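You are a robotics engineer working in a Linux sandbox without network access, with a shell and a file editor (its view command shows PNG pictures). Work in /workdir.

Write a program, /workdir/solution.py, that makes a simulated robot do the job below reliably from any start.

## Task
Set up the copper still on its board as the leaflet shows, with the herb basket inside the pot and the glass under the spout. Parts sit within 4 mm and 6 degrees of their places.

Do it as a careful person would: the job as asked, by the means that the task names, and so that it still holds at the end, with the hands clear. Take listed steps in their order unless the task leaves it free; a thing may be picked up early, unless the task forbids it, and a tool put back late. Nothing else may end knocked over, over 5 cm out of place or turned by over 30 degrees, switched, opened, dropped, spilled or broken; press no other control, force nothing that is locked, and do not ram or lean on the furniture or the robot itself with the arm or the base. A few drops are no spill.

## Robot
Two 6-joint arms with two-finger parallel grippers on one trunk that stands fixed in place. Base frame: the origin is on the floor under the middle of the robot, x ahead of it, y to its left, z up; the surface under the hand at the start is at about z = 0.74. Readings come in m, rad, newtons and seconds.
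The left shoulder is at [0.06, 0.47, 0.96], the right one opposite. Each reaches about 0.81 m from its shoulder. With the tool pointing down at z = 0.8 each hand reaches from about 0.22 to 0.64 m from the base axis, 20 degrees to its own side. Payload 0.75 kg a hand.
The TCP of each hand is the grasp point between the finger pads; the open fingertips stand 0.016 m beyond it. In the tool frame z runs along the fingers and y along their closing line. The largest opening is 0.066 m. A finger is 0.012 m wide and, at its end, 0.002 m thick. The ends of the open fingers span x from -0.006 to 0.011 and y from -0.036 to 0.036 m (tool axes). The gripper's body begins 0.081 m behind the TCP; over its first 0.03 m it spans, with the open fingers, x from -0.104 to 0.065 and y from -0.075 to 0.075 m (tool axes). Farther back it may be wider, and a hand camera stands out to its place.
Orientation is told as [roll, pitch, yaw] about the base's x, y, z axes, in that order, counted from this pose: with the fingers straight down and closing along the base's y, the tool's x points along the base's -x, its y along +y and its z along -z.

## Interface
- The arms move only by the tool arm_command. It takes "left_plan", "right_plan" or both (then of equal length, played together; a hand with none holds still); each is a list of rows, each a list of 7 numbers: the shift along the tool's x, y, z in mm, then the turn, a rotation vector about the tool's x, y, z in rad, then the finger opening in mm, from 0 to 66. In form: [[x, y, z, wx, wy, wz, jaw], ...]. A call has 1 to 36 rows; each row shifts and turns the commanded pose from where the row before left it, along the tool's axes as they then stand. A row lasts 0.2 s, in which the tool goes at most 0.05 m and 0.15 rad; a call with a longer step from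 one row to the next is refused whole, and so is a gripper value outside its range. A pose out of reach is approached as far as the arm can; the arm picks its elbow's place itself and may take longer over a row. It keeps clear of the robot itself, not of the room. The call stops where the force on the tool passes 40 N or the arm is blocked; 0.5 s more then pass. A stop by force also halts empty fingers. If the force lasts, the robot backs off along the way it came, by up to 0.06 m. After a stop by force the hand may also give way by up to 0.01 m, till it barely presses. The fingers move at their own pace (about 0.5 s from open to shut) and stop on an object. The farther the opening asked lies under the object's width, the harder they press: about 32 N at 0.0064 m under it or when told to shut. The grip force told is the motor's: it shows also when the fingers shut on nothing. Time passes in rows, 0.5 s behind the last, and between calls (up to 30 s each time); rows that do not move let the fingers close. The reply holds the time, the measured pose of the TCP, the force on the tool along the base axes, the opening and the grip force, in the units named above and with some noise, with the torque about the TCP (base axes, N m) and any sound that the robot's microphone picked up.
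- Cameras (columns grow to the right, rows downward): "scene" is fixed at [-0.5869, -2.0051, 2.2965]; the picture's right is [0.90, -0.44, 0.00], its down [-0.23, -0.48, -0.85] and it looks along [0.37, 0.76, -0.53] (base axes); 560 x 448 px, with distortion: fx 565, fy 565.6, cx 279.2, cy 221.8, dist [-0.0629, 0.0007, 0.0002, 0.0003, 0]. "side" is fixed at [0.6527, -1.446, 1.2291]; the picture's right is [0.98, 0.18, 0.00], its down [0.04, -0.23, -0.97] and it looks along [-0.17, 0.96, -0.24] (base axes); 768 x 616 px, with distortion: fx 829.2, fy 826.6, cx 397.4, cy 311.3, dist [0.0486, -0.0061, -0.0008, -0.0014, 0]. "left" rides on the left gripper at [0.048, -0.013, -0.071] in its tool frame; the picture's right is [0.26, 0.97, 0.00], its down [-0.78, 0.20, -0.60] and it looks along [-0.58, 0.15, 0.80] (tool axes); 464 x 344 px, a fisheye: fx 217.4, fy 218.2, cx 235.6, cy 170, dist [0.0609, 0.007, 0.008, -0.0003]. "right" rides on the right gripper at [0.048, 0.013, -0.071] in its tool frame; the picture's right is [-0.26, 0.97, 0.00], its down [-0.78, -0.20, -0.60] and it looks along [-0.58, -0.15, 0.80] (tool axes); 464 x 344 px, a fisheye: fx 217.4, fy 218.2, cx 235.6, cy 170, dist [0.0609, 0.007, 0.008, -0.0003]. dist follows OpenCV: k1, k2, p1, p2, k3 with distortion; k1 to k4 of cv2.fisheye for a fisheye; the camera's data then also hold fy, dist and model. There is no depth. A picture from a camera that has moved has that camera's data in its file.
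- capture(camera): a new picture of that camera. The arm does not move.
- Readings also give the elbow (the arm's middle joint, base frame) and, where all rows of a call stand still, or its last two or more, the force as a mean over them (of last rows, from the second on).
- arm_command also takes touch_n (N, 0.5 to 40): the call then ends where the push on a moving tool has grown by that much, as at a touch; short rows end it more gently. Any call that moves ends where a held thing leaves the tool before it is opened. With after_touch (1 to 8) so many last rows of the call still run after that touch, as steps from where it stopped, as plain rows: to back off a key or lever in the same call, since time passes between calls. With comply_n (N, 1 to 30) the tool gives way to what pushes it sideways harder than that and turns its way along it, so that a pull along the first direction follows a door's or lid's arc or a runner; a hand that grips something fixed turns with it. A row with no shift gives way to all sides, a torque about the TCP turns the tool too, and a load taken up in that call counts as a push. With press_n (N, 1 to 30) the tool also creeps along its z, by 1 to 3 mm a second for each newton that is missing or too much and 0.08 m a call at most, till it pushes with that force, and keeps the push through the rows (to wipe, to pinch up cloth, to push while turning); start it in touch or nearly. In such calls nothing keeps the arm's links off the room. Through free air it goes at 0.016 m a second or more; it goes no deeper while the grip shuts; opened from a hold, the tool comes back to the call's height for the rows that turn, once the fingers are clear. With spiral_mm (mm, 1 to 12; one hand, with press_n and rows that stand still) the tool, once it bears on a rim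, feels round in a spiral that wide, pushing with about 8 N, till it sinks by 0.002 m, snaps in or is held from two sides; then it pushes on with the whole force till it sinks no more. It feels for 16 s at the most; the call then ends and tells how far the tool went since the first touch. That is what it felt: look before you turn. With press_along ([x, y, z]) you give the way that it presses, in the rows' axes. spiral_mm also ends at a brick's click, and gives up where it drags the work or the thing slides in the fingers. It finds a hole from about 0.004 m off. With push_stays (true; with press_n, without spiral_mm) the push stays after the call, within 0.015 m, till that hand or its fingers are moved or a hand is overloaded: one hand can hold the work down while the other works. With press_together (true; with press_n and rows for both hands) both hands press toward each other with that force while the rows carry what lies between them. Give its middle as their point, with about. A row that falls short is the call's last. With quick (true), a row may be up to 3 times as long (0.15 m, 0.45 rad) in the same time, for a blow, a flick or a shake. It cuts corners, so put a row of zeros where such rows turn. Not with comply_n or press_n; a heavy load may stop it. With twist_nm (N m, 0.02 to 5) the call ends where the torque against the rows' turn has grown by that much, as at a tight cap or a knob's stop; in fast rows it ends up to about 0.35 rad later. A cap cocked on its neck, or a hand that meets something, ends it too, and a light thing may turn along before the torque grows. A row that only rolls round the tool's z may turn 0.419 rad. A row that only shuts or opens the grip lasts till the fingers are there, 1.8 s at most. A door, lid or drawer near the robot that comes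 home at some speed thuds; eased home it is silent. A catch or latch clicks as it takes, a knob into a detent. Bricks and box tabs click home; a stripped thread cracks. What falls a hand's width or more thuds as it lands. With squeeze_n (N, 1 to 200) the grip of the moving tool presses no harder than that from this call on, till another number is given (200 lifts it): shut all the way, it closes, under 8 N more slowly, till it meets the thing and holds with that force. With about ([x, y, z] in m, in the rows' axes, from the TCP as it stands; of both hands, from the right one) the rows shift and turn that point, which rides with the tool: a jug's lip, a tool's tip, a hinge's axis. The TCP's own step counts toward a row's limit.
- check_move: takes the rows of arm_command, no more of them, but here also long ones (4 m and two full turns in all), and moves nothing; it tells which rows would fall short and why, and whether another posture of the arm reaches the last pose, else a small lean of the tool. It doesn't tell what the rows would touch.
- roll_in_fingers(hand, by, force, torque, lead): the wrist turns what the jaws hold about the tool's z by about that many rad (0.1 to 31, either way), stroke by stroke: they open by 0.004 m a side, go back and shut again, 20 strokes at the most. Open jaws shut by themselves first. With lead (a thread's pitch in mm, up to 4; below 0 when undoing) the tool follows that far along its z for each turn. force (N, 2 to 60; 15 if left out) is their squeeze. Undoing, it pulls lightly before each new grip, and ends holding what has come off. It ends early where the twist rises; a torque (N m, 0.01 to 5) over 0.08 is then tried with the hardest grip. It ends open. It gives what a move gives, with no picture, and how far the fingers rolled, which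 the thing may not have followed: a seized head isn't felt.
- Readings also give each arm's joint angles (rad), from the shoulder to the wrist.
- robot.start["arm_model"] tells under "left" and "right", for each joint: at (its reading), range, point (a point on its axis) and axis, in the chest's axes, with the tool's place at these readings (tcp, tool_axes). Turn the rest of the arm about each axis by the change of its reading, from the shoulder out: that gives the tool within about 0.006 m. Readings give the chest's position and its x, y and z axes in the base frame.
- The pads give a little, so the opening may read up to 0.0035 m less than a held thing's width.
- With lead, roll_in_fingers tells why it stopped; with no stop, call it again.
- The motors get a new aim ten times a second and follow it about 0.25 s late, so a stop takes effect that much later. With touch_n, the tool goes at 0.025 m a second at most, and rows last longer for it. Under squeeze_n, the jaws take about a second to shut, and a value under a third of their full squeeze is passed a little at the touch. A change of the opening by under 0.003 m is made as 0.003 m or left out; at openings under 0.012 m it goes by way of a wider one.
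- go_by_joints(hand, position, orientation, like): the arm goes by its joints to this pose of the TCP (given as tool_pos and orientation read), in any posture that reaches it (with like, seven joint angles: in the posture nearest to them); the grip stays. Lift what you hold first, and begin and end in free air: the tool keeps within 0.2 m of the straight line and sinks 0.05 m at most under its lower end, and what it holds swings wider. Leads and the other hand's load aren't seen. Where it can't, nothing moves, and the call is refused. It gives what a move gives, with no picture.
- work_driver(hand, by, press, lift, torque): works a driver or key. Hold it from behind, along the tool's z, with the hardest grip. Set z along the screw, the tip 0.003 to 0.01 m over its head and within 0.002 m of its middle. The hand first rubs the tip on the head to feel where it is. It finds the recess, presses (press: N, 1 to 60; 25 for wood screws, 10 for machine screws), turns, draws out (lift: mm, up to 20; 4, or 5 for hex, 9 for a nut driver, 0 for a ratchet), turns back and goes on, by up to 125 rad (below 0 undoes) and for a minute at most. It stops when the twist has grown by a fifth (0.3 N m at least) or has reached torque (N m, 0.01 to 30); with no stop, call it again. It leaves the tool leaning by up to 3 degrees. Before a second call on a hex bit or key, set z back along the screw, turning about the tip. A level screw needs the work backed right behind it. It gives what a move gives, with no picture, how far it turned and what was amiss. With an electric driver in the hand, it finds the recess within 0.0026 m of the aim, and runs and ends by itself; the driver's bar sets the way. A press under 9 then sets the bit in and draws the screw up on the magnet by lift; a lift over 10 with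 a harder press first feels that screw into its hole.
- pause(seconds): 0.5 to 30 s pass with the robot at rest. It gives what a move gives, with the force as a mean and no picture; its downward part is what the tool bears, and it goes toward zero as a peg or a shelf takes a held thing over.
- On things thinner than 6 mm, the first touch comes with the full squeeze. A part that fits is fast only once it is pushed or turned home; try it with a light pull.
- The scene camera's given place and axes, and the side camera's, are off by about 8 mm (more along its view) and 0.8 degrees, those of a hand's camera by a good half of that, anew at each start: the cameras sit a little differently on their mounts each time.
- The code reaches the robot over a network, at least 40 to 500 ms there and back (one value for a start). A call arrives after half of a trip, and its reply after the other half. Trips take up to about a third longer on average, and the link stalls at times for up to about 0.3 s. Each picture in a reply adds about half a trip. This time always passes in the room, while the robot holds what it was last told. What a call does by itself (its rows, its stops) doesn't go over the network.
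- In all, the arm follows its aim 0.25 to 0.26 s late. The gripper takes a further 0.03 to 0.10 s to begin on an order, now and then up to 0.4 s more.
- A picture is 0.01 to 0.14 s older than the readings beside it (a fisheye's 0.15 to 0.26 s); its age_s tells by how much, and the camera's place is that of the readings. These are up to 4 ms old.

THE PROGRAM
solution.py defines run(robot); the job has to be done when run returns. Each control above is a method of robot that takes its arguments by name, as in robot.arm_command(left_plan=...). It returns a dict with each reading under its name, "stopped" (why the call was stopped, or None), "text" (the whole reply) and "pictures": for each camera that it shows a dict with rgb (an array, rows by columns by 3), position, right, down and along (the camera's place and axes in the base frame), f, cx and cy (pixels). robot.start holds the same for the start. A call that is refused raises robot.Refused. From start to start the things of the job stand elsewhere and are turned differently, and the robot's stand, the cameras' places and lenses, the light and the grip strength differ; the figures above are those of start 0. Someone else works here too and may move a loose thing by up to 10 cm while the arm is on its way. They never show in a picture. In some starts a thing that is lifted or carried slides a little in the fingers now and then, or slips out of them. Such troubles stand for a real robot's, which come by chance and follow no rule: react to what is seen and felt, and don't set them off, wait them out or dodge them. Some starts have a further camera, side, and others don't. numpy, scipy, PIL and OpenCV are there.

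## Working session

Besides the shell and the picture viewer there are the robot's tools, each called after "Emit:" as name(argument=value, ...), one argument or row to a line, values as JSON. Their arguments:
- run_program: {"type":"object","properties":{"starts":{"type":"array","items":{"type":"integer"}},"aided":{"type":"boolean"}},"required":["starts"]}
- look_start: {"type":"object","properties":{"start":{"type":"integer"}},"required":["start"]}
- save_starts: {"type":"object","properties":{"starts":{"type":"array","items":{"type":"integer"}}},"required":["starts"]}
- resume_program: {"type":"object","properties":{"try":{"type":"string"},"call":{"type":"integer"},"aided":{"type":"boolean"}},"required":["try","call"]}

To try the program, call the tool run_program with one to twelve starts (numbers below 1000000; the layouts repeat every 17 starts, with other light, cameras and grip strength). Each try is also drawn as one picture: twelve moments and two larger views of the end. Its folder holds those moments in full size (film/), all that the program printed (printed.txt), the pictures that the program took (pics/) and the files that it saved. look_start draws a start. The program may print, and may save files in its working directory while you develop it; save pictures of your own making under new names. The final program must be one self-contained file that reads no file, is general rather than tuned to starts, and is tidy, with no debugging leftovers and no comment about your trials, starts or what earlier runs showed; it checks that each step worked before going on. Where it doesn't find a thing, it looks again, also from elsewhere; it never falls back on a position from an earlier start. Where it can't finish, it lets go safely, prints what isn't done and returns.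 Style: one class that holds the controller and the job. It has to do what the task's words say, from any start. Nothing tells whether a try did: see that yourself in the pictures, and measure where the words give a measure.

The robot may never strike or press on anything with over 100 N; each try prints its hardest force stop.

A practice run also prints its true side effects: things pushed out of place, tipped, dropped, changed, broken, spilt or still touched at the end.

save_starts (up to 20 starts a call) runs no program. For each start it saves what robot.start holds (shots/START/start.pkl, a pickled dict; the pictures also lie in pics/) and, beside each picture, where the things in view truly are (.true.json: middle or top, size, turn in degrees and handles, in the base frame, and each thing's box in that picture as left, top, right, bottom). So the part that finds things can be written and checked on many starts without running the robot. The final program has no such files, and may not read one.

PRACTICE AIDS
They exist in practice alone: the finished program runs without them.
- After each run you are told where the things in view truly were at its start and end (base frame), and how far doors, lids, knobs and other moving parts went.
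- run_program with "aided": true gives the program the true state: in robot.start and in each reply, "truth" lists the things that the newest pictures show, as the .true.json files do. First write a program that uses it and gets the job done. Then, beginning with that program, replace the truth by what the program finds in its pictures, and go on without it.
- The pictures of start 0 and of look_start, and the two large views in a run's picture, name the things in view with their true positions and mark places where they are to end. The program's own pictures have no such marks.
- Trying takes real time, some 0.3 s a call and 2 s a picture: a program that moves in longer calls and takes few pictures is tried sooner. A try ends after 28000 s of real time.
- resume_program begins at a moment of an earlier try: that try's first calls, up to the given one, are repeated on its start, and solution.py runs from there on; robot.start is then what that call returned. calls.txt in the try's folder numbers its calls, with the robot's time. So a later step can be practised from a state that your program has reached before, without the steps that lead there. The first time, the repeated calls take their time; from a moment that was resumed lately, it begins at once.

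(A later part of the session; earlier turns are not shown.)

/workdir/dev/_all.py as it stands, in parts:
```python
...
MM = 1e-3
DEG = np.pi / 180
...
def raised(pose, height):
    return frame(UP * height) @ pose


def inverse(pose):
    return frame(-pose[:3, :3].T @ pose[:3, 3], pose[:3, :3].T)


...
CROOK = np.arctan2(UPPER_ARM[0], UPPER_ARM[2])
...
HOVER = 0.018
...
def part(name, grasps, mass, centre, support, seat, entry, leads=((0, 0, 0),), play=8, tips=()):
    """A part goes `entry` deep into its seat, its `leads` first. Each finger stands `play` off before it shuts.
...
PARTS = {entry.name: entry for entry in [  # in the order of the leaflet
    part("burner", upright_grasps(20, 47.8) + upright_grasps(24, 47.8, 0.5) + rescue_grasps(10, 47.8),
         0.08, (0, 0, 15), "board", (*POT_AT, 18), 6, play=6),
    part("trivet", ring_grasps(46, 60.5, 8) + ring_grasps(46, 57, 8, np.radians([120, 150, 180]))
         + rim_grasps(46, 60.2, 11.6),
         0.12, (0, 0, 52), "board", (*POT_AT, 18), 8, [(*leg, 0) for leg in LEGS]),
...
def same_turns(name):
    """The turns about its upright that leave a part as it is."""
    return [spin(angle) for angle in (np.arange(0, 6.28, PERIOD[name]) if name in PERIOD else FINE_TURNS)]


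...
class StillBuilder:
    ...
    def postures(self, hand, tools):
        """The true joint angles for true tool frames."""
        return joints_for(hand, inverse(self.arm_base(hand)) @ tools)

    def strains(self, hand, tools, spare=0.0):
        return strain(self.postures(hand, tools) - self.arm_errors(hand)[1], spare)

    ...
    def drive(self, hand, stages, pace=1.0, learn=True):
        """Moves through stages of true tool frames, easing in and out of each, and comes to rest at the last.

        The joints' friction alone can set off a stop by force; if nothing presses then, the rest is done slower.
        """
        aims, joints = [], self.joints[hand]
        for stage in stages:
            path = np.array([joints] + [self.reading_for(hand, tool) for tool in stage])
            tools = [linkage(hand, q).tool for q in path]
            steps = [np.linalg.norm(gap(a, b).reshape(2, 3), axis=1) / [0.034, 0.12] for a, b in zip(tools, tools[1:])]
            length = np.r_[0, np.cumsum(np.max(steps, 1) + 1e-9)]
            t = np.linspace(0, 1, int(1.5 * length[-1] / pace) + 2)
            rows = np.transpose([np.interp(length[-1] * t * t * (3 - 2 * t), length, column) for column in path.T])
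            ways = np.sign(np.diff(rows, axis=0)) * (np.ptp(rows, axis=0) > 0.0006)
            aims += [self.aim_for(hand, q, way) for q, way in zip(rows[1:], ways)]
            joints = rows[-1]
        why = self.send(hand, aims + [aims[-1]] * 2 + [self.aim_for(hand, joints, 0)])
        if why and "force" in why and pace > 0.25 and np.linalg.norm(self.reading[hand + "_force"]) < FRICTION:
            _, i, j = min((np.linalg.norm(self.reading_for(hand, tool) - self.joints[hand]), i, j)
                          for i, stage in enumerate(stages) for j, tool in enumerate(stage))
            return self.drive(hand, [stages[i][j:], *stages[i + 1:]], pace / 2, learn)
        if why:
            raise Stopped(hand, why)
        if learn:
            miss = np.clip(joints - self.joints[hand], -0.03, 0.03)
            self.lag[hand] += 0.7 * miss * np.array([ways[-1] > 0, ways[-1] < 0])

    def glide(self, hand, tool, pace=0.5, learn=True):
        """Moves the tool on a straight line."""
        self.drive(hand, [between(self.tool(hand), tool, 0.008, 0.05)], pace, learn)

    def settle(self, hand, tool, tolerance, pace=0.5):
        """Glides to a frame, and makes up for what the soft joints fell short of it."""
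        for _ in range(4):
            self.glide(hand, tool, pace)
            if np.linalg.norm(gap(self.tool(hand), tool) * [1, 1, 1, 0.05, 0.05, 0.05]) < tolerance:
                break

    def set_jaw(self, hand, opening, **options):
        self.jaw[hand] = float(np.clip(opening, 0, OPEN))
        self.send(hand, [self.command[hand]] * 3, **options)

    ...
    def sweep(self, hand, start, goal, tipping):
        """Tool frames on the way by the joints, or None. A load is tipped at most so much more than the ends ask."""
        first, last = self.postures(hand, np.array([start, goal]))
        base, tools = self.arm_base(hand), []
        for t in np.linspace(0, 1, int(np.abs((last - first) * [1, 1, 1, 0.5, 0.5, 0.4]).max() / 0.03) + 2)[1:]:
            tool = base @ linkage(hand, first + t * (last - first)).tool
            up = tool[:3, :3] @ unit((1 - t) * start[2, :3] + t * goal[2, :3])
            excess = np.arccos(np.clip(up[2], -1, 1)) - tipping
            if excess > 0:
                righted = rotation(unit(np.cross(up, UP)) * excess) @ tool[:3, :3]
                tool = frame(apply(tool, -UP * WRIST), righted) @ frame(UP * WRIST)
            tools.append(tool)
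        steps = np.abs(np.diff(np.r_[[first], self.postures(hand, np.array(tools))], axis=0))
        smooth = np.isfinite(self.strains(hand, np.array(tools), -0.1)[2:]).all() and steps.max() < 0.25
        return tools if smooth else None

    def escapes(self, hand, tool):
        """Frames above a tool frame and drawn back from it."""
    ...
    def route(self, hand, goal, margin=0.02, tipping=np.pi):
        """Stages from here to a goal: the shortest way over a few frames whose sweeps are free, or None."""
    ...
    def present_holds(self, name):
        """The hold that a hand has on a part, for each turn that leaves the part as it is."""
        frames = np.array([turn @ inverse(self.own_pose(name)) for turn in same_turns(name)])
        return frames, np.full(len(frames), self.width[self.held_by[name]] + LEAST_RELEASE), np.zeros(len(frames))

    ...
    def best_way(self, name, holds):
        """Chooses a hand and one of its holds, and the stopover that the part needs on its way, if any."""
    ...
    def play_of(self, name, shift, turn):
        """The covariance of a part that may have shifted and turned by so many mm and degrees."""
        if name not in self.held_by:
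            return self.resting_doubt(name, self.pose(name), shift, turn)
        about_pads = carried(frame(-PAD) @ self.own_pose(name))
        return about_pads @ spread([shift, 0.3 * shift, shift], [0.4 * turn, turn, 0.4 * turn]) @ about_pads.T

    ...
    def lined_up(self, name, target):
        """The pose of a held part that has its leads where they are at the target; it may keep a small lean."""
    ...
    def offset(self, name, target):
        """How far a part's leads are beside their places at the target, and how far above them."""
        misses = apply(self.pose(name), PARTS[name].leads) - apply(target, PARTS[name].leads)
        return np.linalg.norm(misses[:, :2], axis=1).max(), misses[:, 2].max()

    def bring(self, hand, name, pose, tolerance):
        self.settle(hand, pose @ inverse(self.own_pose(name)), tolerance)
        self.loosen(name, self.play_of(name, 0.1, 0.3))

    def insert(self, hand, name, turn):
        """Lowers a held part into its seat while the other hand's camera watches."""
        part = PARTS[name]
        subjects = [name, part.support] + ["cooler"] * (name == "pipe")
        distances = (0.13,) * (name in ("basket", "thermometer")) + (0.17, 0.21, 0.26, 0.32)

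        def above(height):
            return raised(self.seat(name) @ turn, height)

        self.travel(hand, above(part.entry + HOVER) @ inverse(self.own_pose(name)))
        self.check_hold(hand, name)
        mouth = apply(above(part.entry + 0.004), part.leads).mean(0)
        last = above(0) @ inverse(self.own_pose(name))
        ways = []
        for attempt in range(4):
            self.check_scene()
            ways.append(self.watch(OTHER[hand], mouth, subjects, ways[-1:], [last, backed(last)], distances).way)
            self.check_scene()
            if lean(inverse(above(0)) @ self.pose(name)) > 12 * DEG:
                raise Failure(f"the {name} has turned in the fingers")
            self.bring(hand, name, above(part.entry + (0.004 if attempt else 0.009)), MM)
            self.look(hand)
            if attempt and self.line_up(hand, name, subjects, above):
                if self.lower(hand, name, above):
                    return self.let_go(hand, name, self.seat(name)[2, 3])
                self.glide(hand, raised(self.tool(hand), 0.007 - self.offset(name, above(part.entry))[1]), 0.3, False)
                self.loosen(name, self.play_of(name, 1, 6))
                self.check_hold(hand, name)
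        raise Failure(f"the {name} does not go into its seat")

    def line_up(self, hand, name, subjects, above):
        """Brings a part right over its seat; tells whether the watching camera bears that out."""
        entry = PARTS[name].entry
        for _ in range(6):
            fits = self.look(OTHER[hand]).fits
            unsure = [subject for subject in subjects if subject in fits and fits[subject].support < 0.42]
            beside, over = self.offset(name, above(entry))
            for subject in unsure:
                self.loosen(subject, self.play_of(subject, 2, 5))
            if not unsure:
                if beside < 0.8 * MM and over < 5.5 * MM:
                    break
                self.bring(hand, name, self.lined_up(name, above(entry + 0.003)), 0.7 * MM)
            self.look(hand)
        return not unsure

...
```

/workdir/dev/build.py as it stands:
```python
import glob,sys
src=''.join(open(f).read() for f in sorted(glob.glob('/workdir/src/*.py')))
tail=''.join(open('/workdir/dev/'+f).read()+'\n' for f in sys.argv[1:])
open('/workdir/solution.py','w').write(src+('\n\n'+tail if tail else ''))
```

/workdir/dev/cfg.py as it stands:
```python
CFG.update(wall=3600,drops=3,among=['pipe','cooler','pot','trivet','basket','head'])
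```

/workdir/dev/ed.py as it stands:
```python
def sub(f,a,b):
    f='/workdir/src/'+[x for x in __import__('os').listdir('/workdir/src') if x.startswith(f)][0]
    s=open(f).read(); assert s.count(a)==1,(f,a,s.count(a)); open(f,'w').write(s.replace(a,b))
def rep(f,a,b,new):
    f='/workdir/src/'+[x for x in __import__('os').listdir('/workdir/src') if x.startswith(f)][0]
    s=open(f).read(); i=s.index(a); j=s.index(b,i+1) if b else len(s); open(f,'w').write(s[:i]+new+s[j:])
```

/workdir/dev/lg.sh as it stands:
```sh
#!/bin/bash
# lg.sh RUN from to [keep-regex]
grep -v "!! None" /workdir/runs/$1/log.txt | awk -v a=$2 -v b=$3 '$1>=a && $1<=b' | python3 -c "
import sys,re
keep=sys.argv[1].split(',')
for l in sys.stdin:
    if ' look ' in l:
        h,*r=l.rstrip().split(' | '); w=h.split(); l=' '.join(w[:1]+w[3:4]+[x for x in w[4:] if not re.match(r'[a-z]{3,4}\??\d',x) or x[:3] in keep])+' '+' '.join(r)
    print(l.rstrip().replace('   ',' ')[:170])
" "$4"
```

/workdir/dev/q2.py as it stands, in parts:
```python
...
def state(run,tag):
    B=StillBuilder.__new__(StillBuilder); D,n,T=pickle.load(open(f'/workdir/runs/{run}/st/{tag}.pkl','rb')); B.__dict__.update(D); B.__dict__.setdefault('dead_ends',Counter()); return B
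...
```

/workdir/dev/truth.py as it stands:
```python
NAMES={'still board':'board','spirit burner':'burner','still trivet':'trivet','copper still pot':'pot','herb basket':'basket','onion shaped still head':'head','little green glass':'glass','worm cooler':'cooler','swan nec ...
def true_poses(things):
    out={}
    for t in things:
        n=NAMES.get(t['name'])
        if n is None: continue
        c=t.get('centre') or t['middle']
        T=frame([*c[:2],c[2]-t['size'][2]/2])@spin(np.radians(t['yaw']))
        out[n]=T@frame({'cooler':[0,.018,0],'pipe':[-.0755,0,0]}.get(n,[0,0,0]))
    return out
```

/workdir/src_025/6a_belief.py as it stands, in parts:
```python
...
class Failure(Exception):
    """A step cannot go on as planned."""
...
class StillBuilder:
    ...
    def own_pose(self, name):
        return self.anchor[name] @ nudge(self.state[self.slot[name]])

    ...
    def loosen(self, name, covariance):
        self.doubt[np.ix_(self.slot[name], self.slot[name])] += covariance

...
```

```bash
cd /workdir; dev/lg.sh 025_start56 345 10000 tri | cut -c1-150 | tail -30; grep -n -B12 -A6 "finds no free way" runs/025_start55/log.txt | cut -c1-140 | head -70
```

```text
85-157 t377  look l boar95 triv88 bask83 lean 149.8 | true z760 tilt 150 d(-17.8 0.5 61.8)
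86-157 t377   watch az 9 dip 60 d 0.26
87-159 t381  look l pot69 triv85 bask54 lean 149.8 | true z760 tilt 150 d(-17.8 0.4 61.9)
88-159 t381   watch az 51 dip 45 d 0.27
89-159 t381 PICK left trivet tilt 20 at (28.0 -36.5 57.0) from (47.4 29.4 82.2) q (0.4 0.7 1.4 -0.4 1.1 0.0)
90-161 t397  look l pot73 triv80 head66 lean 149.8 | true z760 tilt 150 d(-17.7 0.4 61.9)
91-163 t402  look l pot82 triv76 head67 lean 149.9 | true z760 tilt 150 d(-17.7 0.4 61.9)
92-165 t405  look l triv77 pot79 head67 lean 149.8 | true z760 tilt 150 d(-17.7 0.4 61.9)
93-167 t407  look l triv78 pot84 head79 lean 149.8 | true z760 tilt 150 d(-17.7 0.4 61.9)
94-168 t409   jaw l 0 -> 7.7 F 28.4
95-170 t410    MOVED pot (-6.0 -3.0 0.0) yaw -3.0 tilt 0
96-170 t410  look l triv80 head71 | grip (27.2 -36.4 55.6) w7.7 lean 150.3 | true z776 tilt 149 d(-16.7 0.5 61.8)
97:170 t410   FAIL in advance Failure('the left arm finds no free way')
98-170 t410 RECOVER
99-171 t419   jaw l 0 -> 7.6 F 27.8
100-172 t420   jaw r 66 -> 66.0 F 0.0
101:172 t420   FAIL in advance Failure('the left arm finds no free way')
102-172 t420 RECOVER
103-173 t429   jaw l 0 -> 7.6 F 28.2
104-174 t430   jaw r 66 -> 66.0 F 0.1
105:174 t430   FAIL in advance Failure('the left arm finds no free way')
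106-174 t430 RECOVER
107-175 t440   jaw l 0 -> 7.6 F 28.1
108-176 t442   jaw r 66 -> 66.0 F 0.0
109-179 t465  look l triv78 | grip (27.6 -36.2 56.3) w7.6 lean 43.5 | true z996 tilt 44 d(-1.5 23.8 9.7)
110-179 t465 PICK right trivet tilt 51 at (-28.0 -36.5 60.5) from (42.2 13.4 100.6) q (1.1 0.5 1.3 -0.6 0.6 1.8)
111-181 t474  look r boar88 triv82 rest80 cool92 head89 burn84 | grip (27.6 -36.2 56.4) w7.6 lean 43.6 | true z996 tilt 44 d(-1.2 23.6 9.5)
```

```bash
cd /workdir/dev; export OMP_NUM_THREADS=1 OPENBLAS_NUM_THREADS=1; python - <<'E'
from ed import *
sub('6c','''            self.lag[hand] += 0.7 * miss * np.array([ways[-1] > 0, ways[-1] < 0])
''','''            self.lag[hand] += 0.7 * miss * np.array([ways[-1] > 0, ways[-1] < 0])
            self.lag[hand] = np.clip(self.lag[hand], -MOST_LAG, MOST_LAG)
''')
sub('6c','''        steps = np.abs(np.diff(np.r_[[first], self.postures(hand, np.array(tools))], axis=0))
        smooth = np.isfinite(self.strains(hand, np.array(tools), -0.1)[2:]).all() and steps.max() < 0.25
        return tools if smooth else None
''','''        steps = np.abs(np.diff(np.r_[[first], self.postures(hand, np.array(tools))], axis=0))
        easy = np.isfinite(self.strains(hand, np.array(tools), -0.1))
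        cramped = easy.argmax()  # the way may lead out of a cramped posture, but not into one
        return tools if easy[max(cramped, 2):].all() and steps[cramped:].max() < 0.25 and steps.max() < 0.5 else None
''')
sub('6c','''    def set_jaw(''','''    def unsteadiness(self, hand):
        """By what factor a stretched arm comes to rest less exactly than a bent one."""
        return np.clip(0.9 / max(self.joints[hand][2] - CROOK, 0.1), 1, 1.6) ** 2

    def set_jaw(''')
sub('6e','''        self.settle(hand, pose @ inverse(self.own_pose(name)), tolerance)
        self.loosen(name, self.play_of(name, 0.1, 0.3))
''','''        """Brings a held part to a pose; its height matters less than its place."""
        tool = pose @ inverse(self.own_pose(name))
        if not np.isfinite(self.strains(hand, tool, -0.03)):
            raise Failure(f"the {hand} arm does not reach far enough with the {name}")
        for _ in range(4):
            self.glide(hand, tool)
            beside, over = self.offset(name, pose)
            if beside < tolerance and abs(over) < 2.5 * tolerance * self.unsteadiness(hand):
                break
        self.loosen(name, self.play_of(name, 0.1, 0.3))
''')
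sub('6e','''            self.bring(hand, name, above(part.entry + (0.004 if attempt else 0.009)), MM)
''','''            hover = 4 * MM * self.unsteadiness(hand) if attempt else 9 * MM
            self.bring(hand, name, above(part.entry + hover), MM)
''')
sub('6e','''        entry = PARTS[name].entry
        for _ in range(6):
''','''        entry, hover = PARTS[name].entry, 3 * MM * self.unsteadiness(hand)
        for tolerance in np.array([0.8, 0.8, 0.9, 1.1, 1.3, 1.5]) * MM:
''')
sub('6e','''                if beside < 0.8 * MM and over < 5.5 * MM:
                    break
                self.bring(hand, name, self.lined_up(name, above(entry + 0.003)), 0.7 * MM)
''','''                if beside < tolerance and over < 1.8 * hover:
                    break
                self.bring(hand, name, self.lined_up(name, above(entry + hover)), tolerance - 0.1 * MM)
''')
E
grep -n "MOST_\|EASY_TORQUE\|FRICTION" ../src/6a_belief.py; sed -n 1,60p ../src/6a_belief.py
```

```text
15:FRICTION = 22  # newtons that the force reading may show with nothing touched
16:EASY_TORQUE = 9.1  # N m that a shoulder lifts without trouble
18:MOST_TIPPING = {"burner": 0, "basket": 0, "pot": 25 * DEG, "cooler": 25 * DEG}
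25:MOST_STEPS = 24  # for one part
73:        self.easy_torque = dict.fromkeys(HANDS, EASY_TORQUE)


# ---------------------------------------------------------------- the job

# Expected errors of an arm: its base, joint zeros, joint sag per N m, joint play, flange,
# a wander that changes with the posture, and the camera's mount.
ARM_ERRORS = block_diag(spread(12, 0.5), np.diag((np.array([1.5, 2.5, 2, 2.5, 3.5, 2.5]) * DEG) ** 2),
                        np.diag((np.array([0.01, 0.4, 0.4, 1.5, 2, 1]) * DEG) ** 2),
                        np.diag((np.array([0.01, 0.01, 0.01, 0.3, 0.3, 0.3]) * DEG) ** 2),
                        spread(1.5, 0.3), spread(0.7, 0.2), spread(5, 0.5))
PICTURE_ERROR = spread(0.15, 0.1)
SEEN = 0.55  # the share of a part's outline that a picture has to bear out
SEEN_BY = {"basket": 0.5}
SUSPECT = 0.5
FRICTION = 22  # newtons that the force reading may show with nothing touched
EASY_TORQUE = 9.1  # N m that a shoulder lifts without trouble
# How far a part may be tipped on its way: some would spill, and the heavy ones would swing in the fingers.
MOST_TIPPING = {"burner": 0, "basket": 0, "pot": 25 * DEG, "cooler": 25 * DEG}
PARK = {hand: frame([0.3, 0.44 * SIDE[hand], 1.1], aimed(-0.15 * SIDE[hand], 0.3)) for hand in HANDS}
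# The left hand's places for a first look round: x, y, z, azimuth and tilt. The first ones face the table's middle.
SURVEY = [(0.47, 0.17, 0.99, -85, 25), (0.39, 0.1, 0.99, -45, 22), (0.36, 0.02, 0.99, -10, 28),
          (0.37, 0.2, 0.97, -15, 3), (0.42, 0.27, 0.97, 55, 15), (0.39, 0.42, 0.97, 10, 5), (0.54, 0.2, 0.97, -5, 25),
          (0.57, 0.43, 0.97, 0, 18), (0.56, 0.38, 0.97, -115, 12), (0.38, 0.4, 0.97, -90, 15)]
SURVEY_SHIFT = np.array([-0.015, 0.035, 0.015])
MOST_STEPS = 24  # for one part


class Failure(Exception):
    """A step cannot go on as planned."""


class Impasse(Exception):
    """The job cannot be finished."""


class Lost(Failure):
    """A part is not where it was thought to be."""

    def __init__(self, name):
        super().__init__(f"the {name} is not where it was")
        self.name = name


class Stopped(Failure):
    """An arm did not go all the way."""

    def __init__(self, hand, why):
        super().__init__(f"the {hand} arm was stopped: {why}")
        self.hand = hand


class StillBuilder:
    """Controls both arms and builds the still."""

    def __init__(self, robot):
        self.robot = robot
        self.reading = robot.start
        self.slot = {hand: 42 * i + np.arange(42) for i, hand in enumerate(HANDS)}
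        self.slot.update({name: 84 + 6 * i + np.arange(6) for i, name in enumerate(SHAPES)})
        self.anchor = {}  # poses of the known parts: in the room, or in the tool frame while held
```

```bash
cd /workdir/dev; export OMP_NUM_THREADS=1 OPENBLAS_NUM_THREADS=1; python - <<'E'
from ed import *
sub('6a','''EASY_TORQUE = 9.1''','''MOST_LAG = 0.05  # radians by which a joint's aim may be learnt to lead it
EASY_TORQUE = 9.1''')
E
cat > z7.py <<'E'
from q2 import *
B=state('025_start56','c277'); h='left'; n='trivet'
print(B.joints[h],B.postures(h,B.tool(h)))
holds=B.present_holds(n); way=B.best_way(n,{h:holds}); print(way.cost,way.stopover[:3,3])
goal=raised(way.stopover@way.tip@same_turns(n)[way.hold],HOVER)@inverse(B.own_pose(n))
for tip in (0,25*DEG):
  for m in (.02,.012,.007):
    r=B.route(h,goal,m,tip); print(tip,m,r and [len(x) for x in r])
r=B.route(h,goal,.02,0); print(B.postures(h,np.array(r[0]))[:10])
E
python z7.py; grep -n -B14 -A12 "finds no free way" ../runs/025_start60/log.txt | cut -c1-150 | head -50
```

```text
[ 0.68  1.12  0.28 -0.23  1.22  0.39] [ 0.66  1.13  0.27 -0.14  1.2   0.36]
11.505516575370452 [ 0.32 -0.02  0.74]
0 0.02 [15, 24, 8]
0 0.012 [39, 8]
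0 0.007 [39, 8]
0.4363323129985824 0.02 [15, 24, 8]
0.4363323129985824 0.012 [39, 8]
0.4363323129985824 0.007 [39, 8]
[[ 0.66  1.1   0.3  -0.14  1.2   0.37]
 [ 0.66  1.08  0.33 -0.15  1.19  0.37]
 [ 0.66  1.06  0.36 -0.15  1.18  0.37]
 [ 0.67  1.04  0.39 -0.15  1.18  0.37]
 [ 0.67  1.02  0.42 -0.15  1.17  0.37]
 [ 0.67  1.    0.45 -0.15  1.16  0.38]
 [ 0.67  0.97  0.47 -0.15  1.16  0.38]
 [ 0.67  0.95  0.5  -0.15  1.15  0.38]
 [ 0.67  0.93  0.53 -0.15  1.14  0.38]
 [ 0.67  0.91  0.56 -0.15  1.14  0.39]]
131-222 t604   jaw l 22 -> 21.8 F 0.1
132-223 t604  look l boar81 triv86 burn76 cool99 glas91 hold91 | seat (0.3 -0.5 -0.5) yaw 0.1 lean 0.1 | true z758 tilt 0 d(0.4 -2.8 -0.4)
133-224 t607 INSPECT trivet
134-225 t607  look l boar85 triv83 burn55 cool93 glas93 | seat (0.3 -0.6 -0.5) yaw 0.1 lean 0.2 | true z758 tilt 0 d(0.4 -2.9 -0.4)
135-226 t607  look r boar85 triv90 head70 | seat (0.4 -0.6 -0.5) yaw 0.1 lean 0.2 | true z758 tilt 0 d(0.4 -2.9 -0.4)
136-226 t607 ===== pot wall 702
137-226 t607 PICK left pot tilt 83 at (0.0 0.0 93.0) from (33.8 21.1 74.0) q (0.2 0.8 1.8 1.1 1.7 -2.7)
138-229 t624  look l pot83 boar87 triv92 cool91 lean 0.1 | true z740 tilt 0 d(1.1 -2.8 0.1)
139-231 t627  look l pot68 boar90 cool98 lean 0.1 | true z740 tilt 0 d(1.1 -2.8 0.1)
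140-233 t630  look l pot74 boar87 cool94 lean 0.1 | true z740 tilt 0 d(1.1 -2.8 0.1)
141-235 t632  look l pot72 boar90 pipe72 cool88 lean 0.1 | true z740 tilt 0 d(1.1 -2.7 0.1)
142-238 t638   jaw l 0 -> 53.7 F 25.9
143-240 t640  look l pot81 boar87 rest62 pipe89 | grip (-0.5 0.3 93.0) w53.7 lean 0.8 | true z761 tilt 1 d(1.4 -2.2 0.5)
144-240 t640 INSERT left pot
145:240 t640   FAIL in insert Failure('the left arm finds no free way')
146:240 t640   FAIL in advance Failure('the left arm finds no free way')
147-240 t640 RECOVER
148-241 t652   jaw l 0 -> 53.7 F 26.2
149-242 t654   jaw r 66 -> 66.0 F 0.1
150-242 t654 INSERT left pot
151-243 t661    drive l 2 err (1.4 0.4 -5.1) 1.0deg F(7.0 -5.6 -8.2)
152-244 t661  look l pot79 | grip (-0.3 0.4 93.0) w53.7 | seat (0.9 -0.5 20.4) lean 0.9 | true z835 tilt 1 d(1.5 -4.4 1.0)
153-246 t668  look r boar82 pot85 triv84 burn77 head74 bask86 | grip (-0.4 0.2 93.0) w53.7 | seat (-0.4 -0.3 20.2) lean 0.8 | true z835 tilt 1 d(0.3 -
154-246 t668   watch az 56 dip 31 d 0.21
155-250 t674  look l pot80 | grip (-0.4 0.3 92.9) w53.7 | seat (-0.3 -1.0 16.3) lean 0.5 | true z831 tilt 1 d(1.4 -4.0 0.9)
156-252 t681  look r boar94 pot87 triv83 head92 burn85 | grip (-0.4 0.3 93.0) w53.7 | seat (-0.5 -0.9 17.4) lean 0.4 | true z833 tilt 1 d(1.2 -3.9 0.0
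157-252 t681   watch az -9 dip 15 d 0.32
158-257 t689  look l pot80 pipe91 | grip (-0.3 0.4 93.0) w53.7 | seat (1.3 -0.1 10.9) lean 0.3 | true z826 tilt 1 d(2.0 -3.1 0.5)
```

```bash
cd /workdir; echo "CFG.update(wall=3000)" > dev/cfg.py; python dev/build.py tail_log.py; wc -l solution.py; cat dev/sum.py
```

```text
2475 solution.py
# short account of runs: python dev/sum.py 014
import sys,re,glob,numpy as np
for f in sorted(glob.glob(f'/workdir/runs/{sys.argv[1]}*/log.txt')):
    print('##',f.split('/')[-2]); cur=None; parts=[]
    for l in open(f):
        m=re.match(r'(\d+) t(\d+) (.*)',l)
        if not m: print('  ',l.rstrip()[:150]); continue
        n,t,x=int(m[1]),int(m[2]),m[3]
        if x.startswith('=====') or x.startswith('END'): cur=dict(name=x.split()[1][:4] if x[0]=='=' else x,n=n,t=t,g=[],low=0,ev=[],sup=[],seat=''); parts.append(cur); continue
        if cur is None: continue
        g=re.search(r'grip \((.*?)\)',x)
        if g: cur['g'].append([float(v) for v in g[1].split()])
        s=re.search(r' '+cur['name']+r'\??(\d+)',x)
        if s and 'look' in x: cur['sup'].append(int(s[1]))
        s=re.search(r'seat (\(.*?\)( yaw \S+)?)',x)
        if s: cur['seat']=s[1]
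        if x.startswith('LOWER'): cur['low']+=1
        if x.startswith('PICK'): cur['ev'].append(f'{n}:'+x[5]+x.split()[4]); cur['g'].append(None)
        if x.startswith(('SET_DOWN','FIND')): cur['ev'].append(f'{n}:'+x[:4])
        if 'FAIL in advance' in x: cur['ev'].append(f'{n}:'+re.sub(r'.*\([\'"]|[\'"]\)|the ','',x)[:34])
        if 'MOVED' in x: cur['ev'].append(f'{n}:'+' '.join(x.split()[:5]))
        if '!!' in x: cur['ev'].append(f'{n}:!'+re.sub(r'.*?(\(row \d+: |hand\): |\[.)','',x,count=1)[:36])
    for p,q in zip(parts,parts[1:]+[None]):
        if p['name'].startswith('END'): print('  ',p['n'],p['t'],p['name']); continue
        d=[np.linalg.norm(np.subtract(a,b)) for a,b in zip(p['g'],p['g'][1:]) if a and b]
        print(f"  {p['n']} {p['name']} {(q['t']-p['t']) if q else '?'}s low{p['low']} slide{max(d,default=0):.0f} sup{min(p['sup'],default=0)}/{int(np.median(p['sup'] or [0]))} {p['seat']}",'; '.join(p['ev'][:int(sys.argv[2]) if len(sys.argv)>2 else 9]))
```

Emit:
run_program(
  starts=[56,73,90,107,72,68,77,78],
  aided=true,
)

```text
start 56: the program ran to its end; ended at 1190 s after 646 calls; force stops 1, the hardest at 40 N; side effects: none; picture: runs/026_start56/film.png
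truly, at the start (base frame, m): still board middle [0.546, 0.04, 0.798], turned 176.0 degrees; spirit burner middle [0.332, 0.143, 0.761], turned -32.0 degrees; still trivet middle [0.307, 0.375, 0.773], turned 33.0 degrees; copper still pot middle [0.545, 0.291, 0.792], turned -71.0 degrees; herb basket middle [0.699, 0.274, 0.772], turned -147.0 degrees; onion shaped still head middle [0.647, 0.506, 0.791], turned 121.0 degrees; little green glass middle [0.349, -0.112, 0.767], turned -49.0 degrees; worm cooler middle [0.402, -0.396, 0.788], turned -2.0 degrees; swan neck pipe middle [0.595, -0.296, 0.82], turned -66.0 degrees; dial thermometer middle [0.482, -0.321, 0.761], turned 4.0 degrees; thermometer holder middle [0.465, -0.185, 0.753], turned -90.0 degrees; pipe rest middle [0.597, -0.299, 0.791], turned -66.0 degrees
truly, at the end (base frame, m): still board middle [0.546, 0.04, 0.798], turned 176.0 degrees; spirit burner middle [0.624, 0.016, 0.779], turned 19.0 degrees; still trivet middle [0.622, 0.016, 0.791], turned 175.0 degrees; copper still pot middle [0.623, 0.015, 0.868], turned -54.0 degrees; herb basket middle [0.622, 0.016, 0.914], turned -176.0 degrees; onion shaped still head middle [0.622, 0.015, 0.959], turned 92.0 degrees; little green glass middle [0.469, 0.101, 0.785], turned -42.0 degrees; worm cooler middle [0.464, 0.047, 0.888], turned 178.0 degrees; swan neck pipe middle [0.546, 0.022, 0.988], turned 175.0 degrees; dial thermometer middle [0.622, 0.015, 1.057], turned 7.0 degrees
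The still is set up.
home: 9 wall 1361

start 73: the program ran to its end; ended at 1428 s after 707 calls; force stops 0; side effects: none; picture: runs/026_start73/film.png
truly, at the start (base frame, m): still board middle [0.546, 0.04, 0.798], turned 176.0 degrees; spirit burner middle [0.332, 0.143, 0.761], turned -32.0 degrees; still trivet middle [0.307, 0.375, 0.773], turned 33.0 degrees; copper still pot middle [0.545, 0.291, 0.792], turned -71.0 degrees; herb basket middle [0.699, 0.274, 0.772], turned -147.0 degrees; onion shaped still head middle [0.647, 0.506, 0.791], turned 121.0 degrees; little green glass middle [0.349, -0.112, 0.767], turned -49.0 degrees; worm cooler middle [0.402, -0.396, 0.788], turned -2.0 degrees; swan neck pipe middle [0.595, -0.296, 0.82], turned -66.0 degrees; dial thermometer middle [0.482, -0.321, 0.761], turned 4.0 degrees; thermometer holder middle [0.465, -0.185, 0.753], turned -90.0 degrees
truly, at the end (base frame, m): still board middle [0.556, -0.04, 0.798], turned 176.0 degrees; spirit burner middle [0.632, -0.064, 0.779], turned -68.0 degrees; still trivet middle [0.632, -0.063, 0.791], turned -64.0 degrees; copper still pot middle [0.633, -0.063, 0.868], turned 179.0 degrees; herb basket middle [0.634, -0.063, 0.914], turned 75.0 degrees; onion shaped still head middle [0.633, -0.063, 0.959], turned -70.0 degrees; little green glass middle [0.478, 0.02, 0.785], turned -50.0 degrees; worm cooler middle [0.474, -0.035, 0.888], turned 179.0 degrees; swan neck pipe middle [0.558, -0.059, 0.988], turned 176.0 degrees; dial thermometer middle [0.633, -0.064, 1.057], turned 82.0 degrees
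Trouble with the burner: the board seems to have moved
The still is set up.
home: 9 wall 1594

start 90: the program ran to its end; ended at 1521 s after 573 calls; force stops 2, the hardest at 40 N; side effects: hs swan on the floor; picture: runs/026_start90/film.png
truly, at the start (base frame, m): still board middle [0.546, 0.04, 0.798], turned 176.0 degrees; spirit burner middle [0.332, 0.143, 0.761], turned -32.0 degrees; still trivet middle [0.306, 0.375, 0.773], turned 33.0 degrees; copper still pot middle [0.545, 0.291, 0.792], turned -71.0 degrees; herb basket middle [0.699, 0.274, 0.772], turned -146.0 degrees; onion shaped still head middle [0.646, 0.506, 0.791], turned 121.0 degrees; little green glass middle [0.349, -0.111, 0.767], turned -49.0 degrees; worm cooler middle [0.402, -0.396, 0.788], turned -2.0 degrees; swan neck pipe middle [0.595, -0.295, 0.82], turned -66.0 degrees; dial thermometer middle [0.483, -0.321, 0.761], turned 4.0 degrees; thermometer holder middle [0.465, -0.185, 0.753], turned -90.0 degrees; pipe rest middle [0.597, -0.299, 0.791], turned -66.0 degrees
truly, at the end (base frame, m): still board middle [0.546, 0.04, 0.798], turned 176.0 degrees; spirit burner middle [0.623, 0.016, 0.779], turned 23.0 degrees; still trivet middle [0.623, 0.015, 0.791], turned 176.0 degrees; copper still pot middle [0.623, 0.014, 0.868], turned -35.0 degrees; herb basket middle [0.622, 0.015, 0.914], turned -139.0 degrees; onion shaped still head middle [0.623, 0.015, 0.959], turned 133.0 degrees; little green glass middle [0.47, 0.101, 0.785], turned -47.0 degrees; worm cooler middle [0.465, 0.046, 0.888], turned 177.0 degrees; swan neck pipe middle [-0.073, -0.401, 0.013], turned 59.0 degrees; dial thermometer middle [0.483, -0.321, 0.761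], turned 4.0 degrees
Trouble with the pot: the left arm was stopped: stopped in row 8 (left hand): the held thing left the tool; the commanded pose is now the measured one
Trouble with the pipe: the right arm was stopped: stopped in row 6 (right hand): the held thing left the tool; the commanded pose is now the measured one
Trouble with the pipe: the right arm was stopped: stopped in row 5 (right hand): the held thing left the tool; the commanded pose is now the measured one
Giving up: the pipe or its seat is nowhere to be seen
Not in place: pipe, thermometer
home: 7 wall 1519

start 107: the program ran to its end; ended at 2168 s after 955 calls; force stops 5, the hardest at 40 N; side effects: none; picture: runs/026_start107/film.png
truly, at the start (base frame, m): still board middle [0.546, 0.04, 0.798], turned 176.0 degrees; spirit burner middle [0.332, 0.143, 0.761], turned -32.0 degrees; still trivet middle [0.307, 0.375, 0.773], turned 33.0 degrees; copper still pot middle [0.545, 0.291, 0.792], turned -71.0 degrees; herb basket middle [0.699, 0.274, 0.772], turned -147.0 degrees; onion shaped still head middle [0.647, 0.506, 0.791], turned 121.0 degrees; little green glass middle [0.349, -0.112, 0.767], turned -49.0 degrees; worm cooler middle [0.402, -0.396, 0.788], turned -2.0 degrees; swan neck pipe middle [0.595, -0.296, 0.82], turned -66.0 degrees; dial thermometer middle [0.482, -0.321, 0.761], turned 4.0 degrees; thermometer holder middle [0.465, -0.185, 0.753], turned -90.0 degrees; pipe rest middle [0.597, -0.299, 0.791], turned -66.0 degrees
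truly, at the end (base frame, m): still board middle [0.546, 0.04, 0.798], turned 176.0 degrees; spirit burner middle [0.623, 0.016, 0.779], turned 24.0 degrees; still trivet middle [0.622, 0.016, 0.791], turned 176.0 degrees; copper still pot middle [0.621, 0.017, 0.868], turned -48.0 degrees; herb basket middle [0.621, 0.017, 0.914], turned -133.0 degrees; onion shaped still head middle [0.621, 0.016, 0.959], turned 102.0 degrees; little green glass middle [0.47, 0.101, 0.785], turned -45.0 degrees; worm cooler middle [0.464, 0.046, 0.888], turned 177.0 degrees; swan neck pipe middle [0.546, 0.022, 0.988], turned 176.0 degrees; dial thermometer middle [0.725, 0.273, 0.761], turned -73.0 degrees
Trouble with the trivet: the left arm was stopped: stopped in row 3 (left hand): the force on the tool passed its limit at 40 N (the readings are from after the stop); the commanded pose is now the measured one
Trouble with the trivet: the left arm was stopped: stopped in row 4 (left hand): the force on the tool passed its limit at 40 N (the readings are from after the stop); the commanded pose is now the measured one
Trouble with the cooler: the cooler does not go into its seat
Trouble with the thermometer: the thermometer is not where it was
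Trouble with the thermometer: the thermometer is not where it was
Trouble with the thermometer: no hand can bring the thermometer to its place
Trouble with the thermometer: no hand can bring the thermometer to its place
Trouble with the thermometer: no hand can bring the thermometer to its place
Trouble with the thermometer: no hand can bring the thermometer to its place
Trouble with the thermometer: no hand can bring the thermometer to its place
Trouble with the thermometer: no hand can bring the thermometer to its place
Trouble with the thermometer: no hand can bring the thermometer to its place
Trouble with the thermometer: no hand can bring the thermometer to its place
Trouble with the thermometer: no hand can bring the thermometer to its place
Trouble with the thermometer: no hand can bring the thermometer to its place
Trouble with the thermometer: no hand can bring the thermometer to its place
Trouble with the thermometer: no hand can bring the thermometer to its place
Trouble with the thermometer: no hand can bring the thermometer to its place
Trouble with the thermometer: no hand can bring the thermometer to its place
Trouble with the thermometer: no hand can bring the thermometer to its place
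Trouble with the thermometer: no hand can bring the thermometer to its place
Trouble with the thermometer: no hand can bring the thermometer to its place
Trouble with the thermometer: no hand can bring the thermometer to its place
Trouble with the thermometer: no hand can bring the thermometer to its place
Trouble with the thermometer: no hand can bring the thermometer to its place
Giving up: the thermometer cannot be brought to its place
Not in place: thermometer
home: 8 wall 2197

start 72: the program ran to its end; ended at 1226 s after 657 calls; force stops 0; side effects: none; picture: runs/026_start72/film.png
truly, at the start (base frame, m): still board middle [0.506, -0.005, 0.798], turned 164.0 degrees; spirit burner middle [0.582, 0.182, 0.761], turned 67.0 degrees; still trivet middle [0.539, 0.523, 0.773], turned 113.0 degrees; copper still pot middle [0.418, 0.26, 0.792], turned 13.0 degrees; herb basket middle [0.691, 0.379, 0.772], turned 70.0 degrees; onion shaped still head middle [0.584, 0.295, 0.791], turned -76.0 degrees; little green glass middle [0.29, -0.106, 0.767], turned -141.0 degrees; worm cooler middle [0.466, -0.344, 0.788], turned -91.0 degrees; swan neck pipe middle [0.621, -0.288, 0.82], turned -89.0 degrees; dial thermometer middle [0.499, -0.251, 0.761], turned 179.0 degrees; thermometer holder middle [0.465, -0.185, 0.753], turned -90.0 degrees
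truly, at the end (base frame, m): still board middle [0.507, -0.006, 0.798], turned 164.0 degrees; spirit burner middle [0.577, -0.043, 0.779], turned -27.0 degrees; still trivet middle [0.577, -0.044, 0.791], turned 45.0 degrees; copper still pot middle [0.577, -0.043, 0.868], turned -55.0 degrees; herb basket middle [0.577, -0.043, 0.914], turned 78.0 degrees; onion shaped still head middle [0.577, -0.043, 0.959], turned -87.0 degrees; little green glass middle [0.442, 0.069, 0.785], turned -115.0 degrees; worm cooler middle [0.428, 0.017, 0.888], turned 166.0 degrees; swan neck pipe middle [0.504, -0.023, 0.988], turned 164.0 degrees; dial thermometer middle [0.576, -0.042, 1.057], turned 156.0 degrees
Trouble with the burner: the burner does not go into its seat
The still is set up.
home: 9 wall 1434

start 68: the program ran to its end; ended at 1215 s after 453 calls; force stops 0; side effects: none; picture: runs/026_start68/film.png
truly, at the start (base frame, m): still board middle [0.473, -0.024, 0.798], turned -165.0 degrees; spirit burner middle [0.437, 0.195, 0.761], turned -146.0 degrees; still trivet middle [0.335, 0.319, 0.773], turned -83.0 degrees; copper still pot middle [0.519, 0.336, 0.792], turned -175.0 degrees; herb basket middle [0.747, 0.358, 0.772], turned -114.0 degrees; onion shaped still head middle [0.662, 0.183, 0.791], turned -108.0 degrees; little green glass middle [0.349, -0.209, 0.767], turned -179.0 degrees; worm cooler middle [0.421, -0.415, 0.788], turned -83.0 degrees; swan neck pipe middle [0.545, -0.334, 0.82], turned -86.0 degrees; dial thermometer middle [0.636, -0.303, 0.761], turned 118.0 degrees; thermometer holder middle [0.465, -0.285, 0.753], turned -90.0 degrees; pipe rest middle [0.546, -0.338, 0.791], turned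 -86.0 degrees
truly, at the end (base frame, m): still board middle [0.473, -0.024, 0.798], turned -165.0 degrees; spirit burner middle [0.553, -0.02, 0.779], turned 97.0 degrees; still trivet middle [0.552, -0.02, 0.791], turned -45.0 degrees; copper still pot middle [0.553, -0.021, 0.868], turned -157.0 degrees; herb basket middle [0.813, 0.351, 0.772], turned -115.0 degrees; onion shaped still head middle [0.662, 0.183, 0.791], turned -108.0 degrees; little green glass middle [0.349, -0.209, 0.767], turned -179.0 degrees; worm cooler middle [0.421, -0.415, 0.788], turned -83.0 degrees; swan neck pipe middle [0.545, -0.334, 0.82], turned -86.0 degrees; dial thermometer middle [0.636, -0.303, 0.761], turned 118.0 degrees; thermometer holder middle [0.465, -0.285, 0.753], turned -90.0 degrees; pipe rest middle [0.546, -0.338, 0.791], turned -86.0 degrees
Trouble with the basket: the basket is not where it was
Trouble with the basket: no hand can bring the basket to its place
Trouble with the basket: no hand can bring the basket to its place
Trouble with the basket: no hand can bring the basket to its place
Trouble with the basket: no hand can bring the basket to its place
Trouble with the basket: no hand can bring the basket to its place
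Trouble with the basket: no hand can bring the basket to its place
Trouble with the basket: no hand can bring the basket to its place
Trouble with the basket: no hand can bring the basket to its place
Trouble with the basket: no hand can bring the basket to its place
Trouble with the basket: no hand can bring the basket to its place
Trouble with the basket: no hand can bring the basket to its place
Trouble with the basket: no hand can bring the basket to its place
Trouble with the basket: no hand can bring the basket to its place
Trouble with the basket: no hand can bring the basket to its place
Trouble with the basket: no hand can bring the basket to its place
Trouble with the basket: no hand can bring the basket to its place
Trouble with the basket: no hand can bring the basket to its place
Trouble with the basket: no hand can bring the basket to its place
Trouble with the basket: no hand can bring the basket to its place
Trouble with the basket: no hand can bring the basket to its place
Trouble with the basket: no hand can bring the basket to its place
Trouble with the basket: no hand can bring the basket to its place
Trouble with the basket: no hand can bring the basket to its place
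Giving up: the basket cannot be brought to its place
Not in place: basket, head, glass, cooler, pipe, thermometer
home: 3 wall 1151

start 77: the program ran to its end; ended at 2415 s after 788 calls; force stops 0; side effects: none; picture: runs/026_start77/film.png
truly, at the start (base frame, m): still board middle [0.559, -0.046, 0.798], turned -113.0 degrees; spirit burner middle [0.368, -0.056, 0.761], turned 48.0 degrees; still trivet middle [0.316, 0.365, 0.773], turned 20.0 degrees; copper still pot middle [0.337, 0.214, 0.792], turned 77.0 degrees; herb basket middle [0.458, 0.394, 0.772], turned -63.0 degrees; onion shaped still head middle [0.576, 0.33, 0.791], turned -19.0 degrees; little green glass middle [0.36, -0.338, 0.767], turned -22.0 degrees; worm cooler middle [0.467, -0.491, 0.788], turned 11.0 degrees; swan neck pipe middle [0.6, -0.36, 0.82], turned -81.0 degrees; dial thermometer middle [0.32, -0.134, 0.761], turned -92.0 degrees; thermometer holder middle [0.465, -0.285, 0.753], turned -90.0 degrees; pipe rest middle [0.6, -0.365, 0.791], turned -81.0 degrees
truly, at the end (base frame, m): still board middle [0.559, -0.046, 0.798], turned -113.0 degrees; spirit burner middle [0.606, 0.019, 0.779], turned 115.0 degrees; still trivet middle [0.607, 0.019, 0.791], turned 127.0 degrees; copper still pot middle [0.608, 0.018, 0.868], turned 152.0 degrees; herb basket middle [0.608, 0.018, 0.914], turned 168.0 degrees; onion shaped still head middle [0.609, 0.017, 0.959], turned -112.0 degrees; little green glass middle [0.477, -0.1, 0.785], turned 135.0 degrees; worm cooler middle [0.445, -0.408, 0.788], turned 10.0 degrees; swan neck pipe middle [0.6, -0.36, 0.82], turned -81.0 degrees; dial thermometer middle [0.32, -0.134, 0.761],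 turned -92.0 degrees; thermometer holder middle [0.465, -0.285, 0.753], turned -90.0 degrees
Trouble with the pot: the left arm finds no free way
Trouble with the cooler: the cooler's spout cannot be made out
Trouble with the cooler: the cooler's spout cannot be made out
Trouble with the cooler: the cooler's spout cannot be made out
Trouble with the cooler: the cooler's spout cannot be made out
Trouble with the cooler: the cooler's spout cannot be made out
Trouble with the cooler: the cooler's spout cannot be made out
Trouble with the cooler: the cooler's spout cannot be made out
Trouble with the cooler: the cooler's spout cannot be made out
Trouble with the cooler: the cooler's spout cannot be made out
Trouble with the cooler: the cooler's spout cannot be made out
Trouble with the cooler: the cooler's spout cannot be made out
Trouble with the cooler: the cooler's spout cannot be made out
Trouble with the cooler: the cooler's spout cannot be made out
Trouble with the cooler: the cooler's spout cannot be made out
Trouble with the cooler: the cooler's spout cannot be made out
Trouble with the cooler: the cooler's spout cannot be made out
Trouble with the cooler: the cooler's spout cannot be made out
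Trouble with the cooler: the cooler's spout cannot be made out
Trouble with the cooler: the cooler's spout cannot be made out
Trouble with the cooler: the cooler's spout cannot be made out
Trouble with the cooler: the cooler's spout cannot be made out
Trouble with the cooler: the cooler's spout cannot be made out
Trouble with the cooler: the cooler's spout cannot be made out
Trouble with the cooler: the cooler's spout cannot be made out
Giving up: the cooler cannot be brought to its place
Not in place: cooler, pipe, thermometer
home: 6 wall 1945

start 78: the program ran to its end; ended at 1697 s after 819 calls; force stops 0; side effects: none; picture: runs/026_start78/film.png
truly, at the start (base frame, m): still board middle [0.454, -0.006, 0.798], turned 85.0 degrees; spirit burner middle [0.295, 0.16, 0.761], turned 69.0 degrees; still trivet middle [0.337, 0.321, 0.773], turned 122.0 degrees; copper still pot middle [0.515, 0.322, 0.792], turned -156.0 degrees; herb basket middle [0.422, 0.47, 0.772], turned 51.0 degrees; onion shaped still head middle [0.661, 0.133, 0.791], turned -153.0 degrees; little green glass middle [0.301, -0.063, 0.767], turned -118.0 degrees; worm cooler middle [0.371, -0.381, 0.788], turned 88.0 degrees; swan neck pipe middle [0.561, -0.354, 0.82], turned -98.0 degrees; dial thermometer middle [0.63, -0.023, 0.761], turned 12.0 degrees; thermometer holder middle [0.465, -0.235, 0.753], turned -90.0 degrees; pipe rest middle [0.561, -0.359, 0.791], turned -98.0 degrees
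truly, at the end (base frame, m): still board middle [0.455, -0.006, 0.798], turned 85.0 degrees; spirit burner middle [0.43, -0.082, 0.779], turned 67.0 degrees; still trivet middle [0.43, -0.081, 0.791], turned -35.0 degrees; copper still pot middle [0.43, -0.083, 0.868], turned 127.0 degrees; herb basket middle [0.43, -0.083, 0.914], turned -129.0 degrees; onion shaped still head middle [0.431, -0.083, 0.959], turned 137.0 degrees; little green glass middle [0.516, 0.071, 0.785], turned -26.0 degrees; worm cooler middle [0.461, 0.076, 0.888], turned 85.0 degrees; swan neck pipe middle [0.437, -0.007, 0.988], turned 86.0 degrees; dial thermometer middle [0.43, -0.083, 1.057], turned -48.0 degrees; thermometer holder middle [0.465, -0.235, 0.753], turned -90.0 degrees; pipe rest middle [0.561, -0.359, 0.791], turned -97.0 degrees
Trouble with the glass: the glass is not where it was
Trouble with the glass: the glass is not where it was
Trouble with the cooler: the right arm was stopped: stopped in row 5 (right hand): the held thing left the tool; the commanded pose is now the measured one
The still is set up.
home: 9 wall 1853
```

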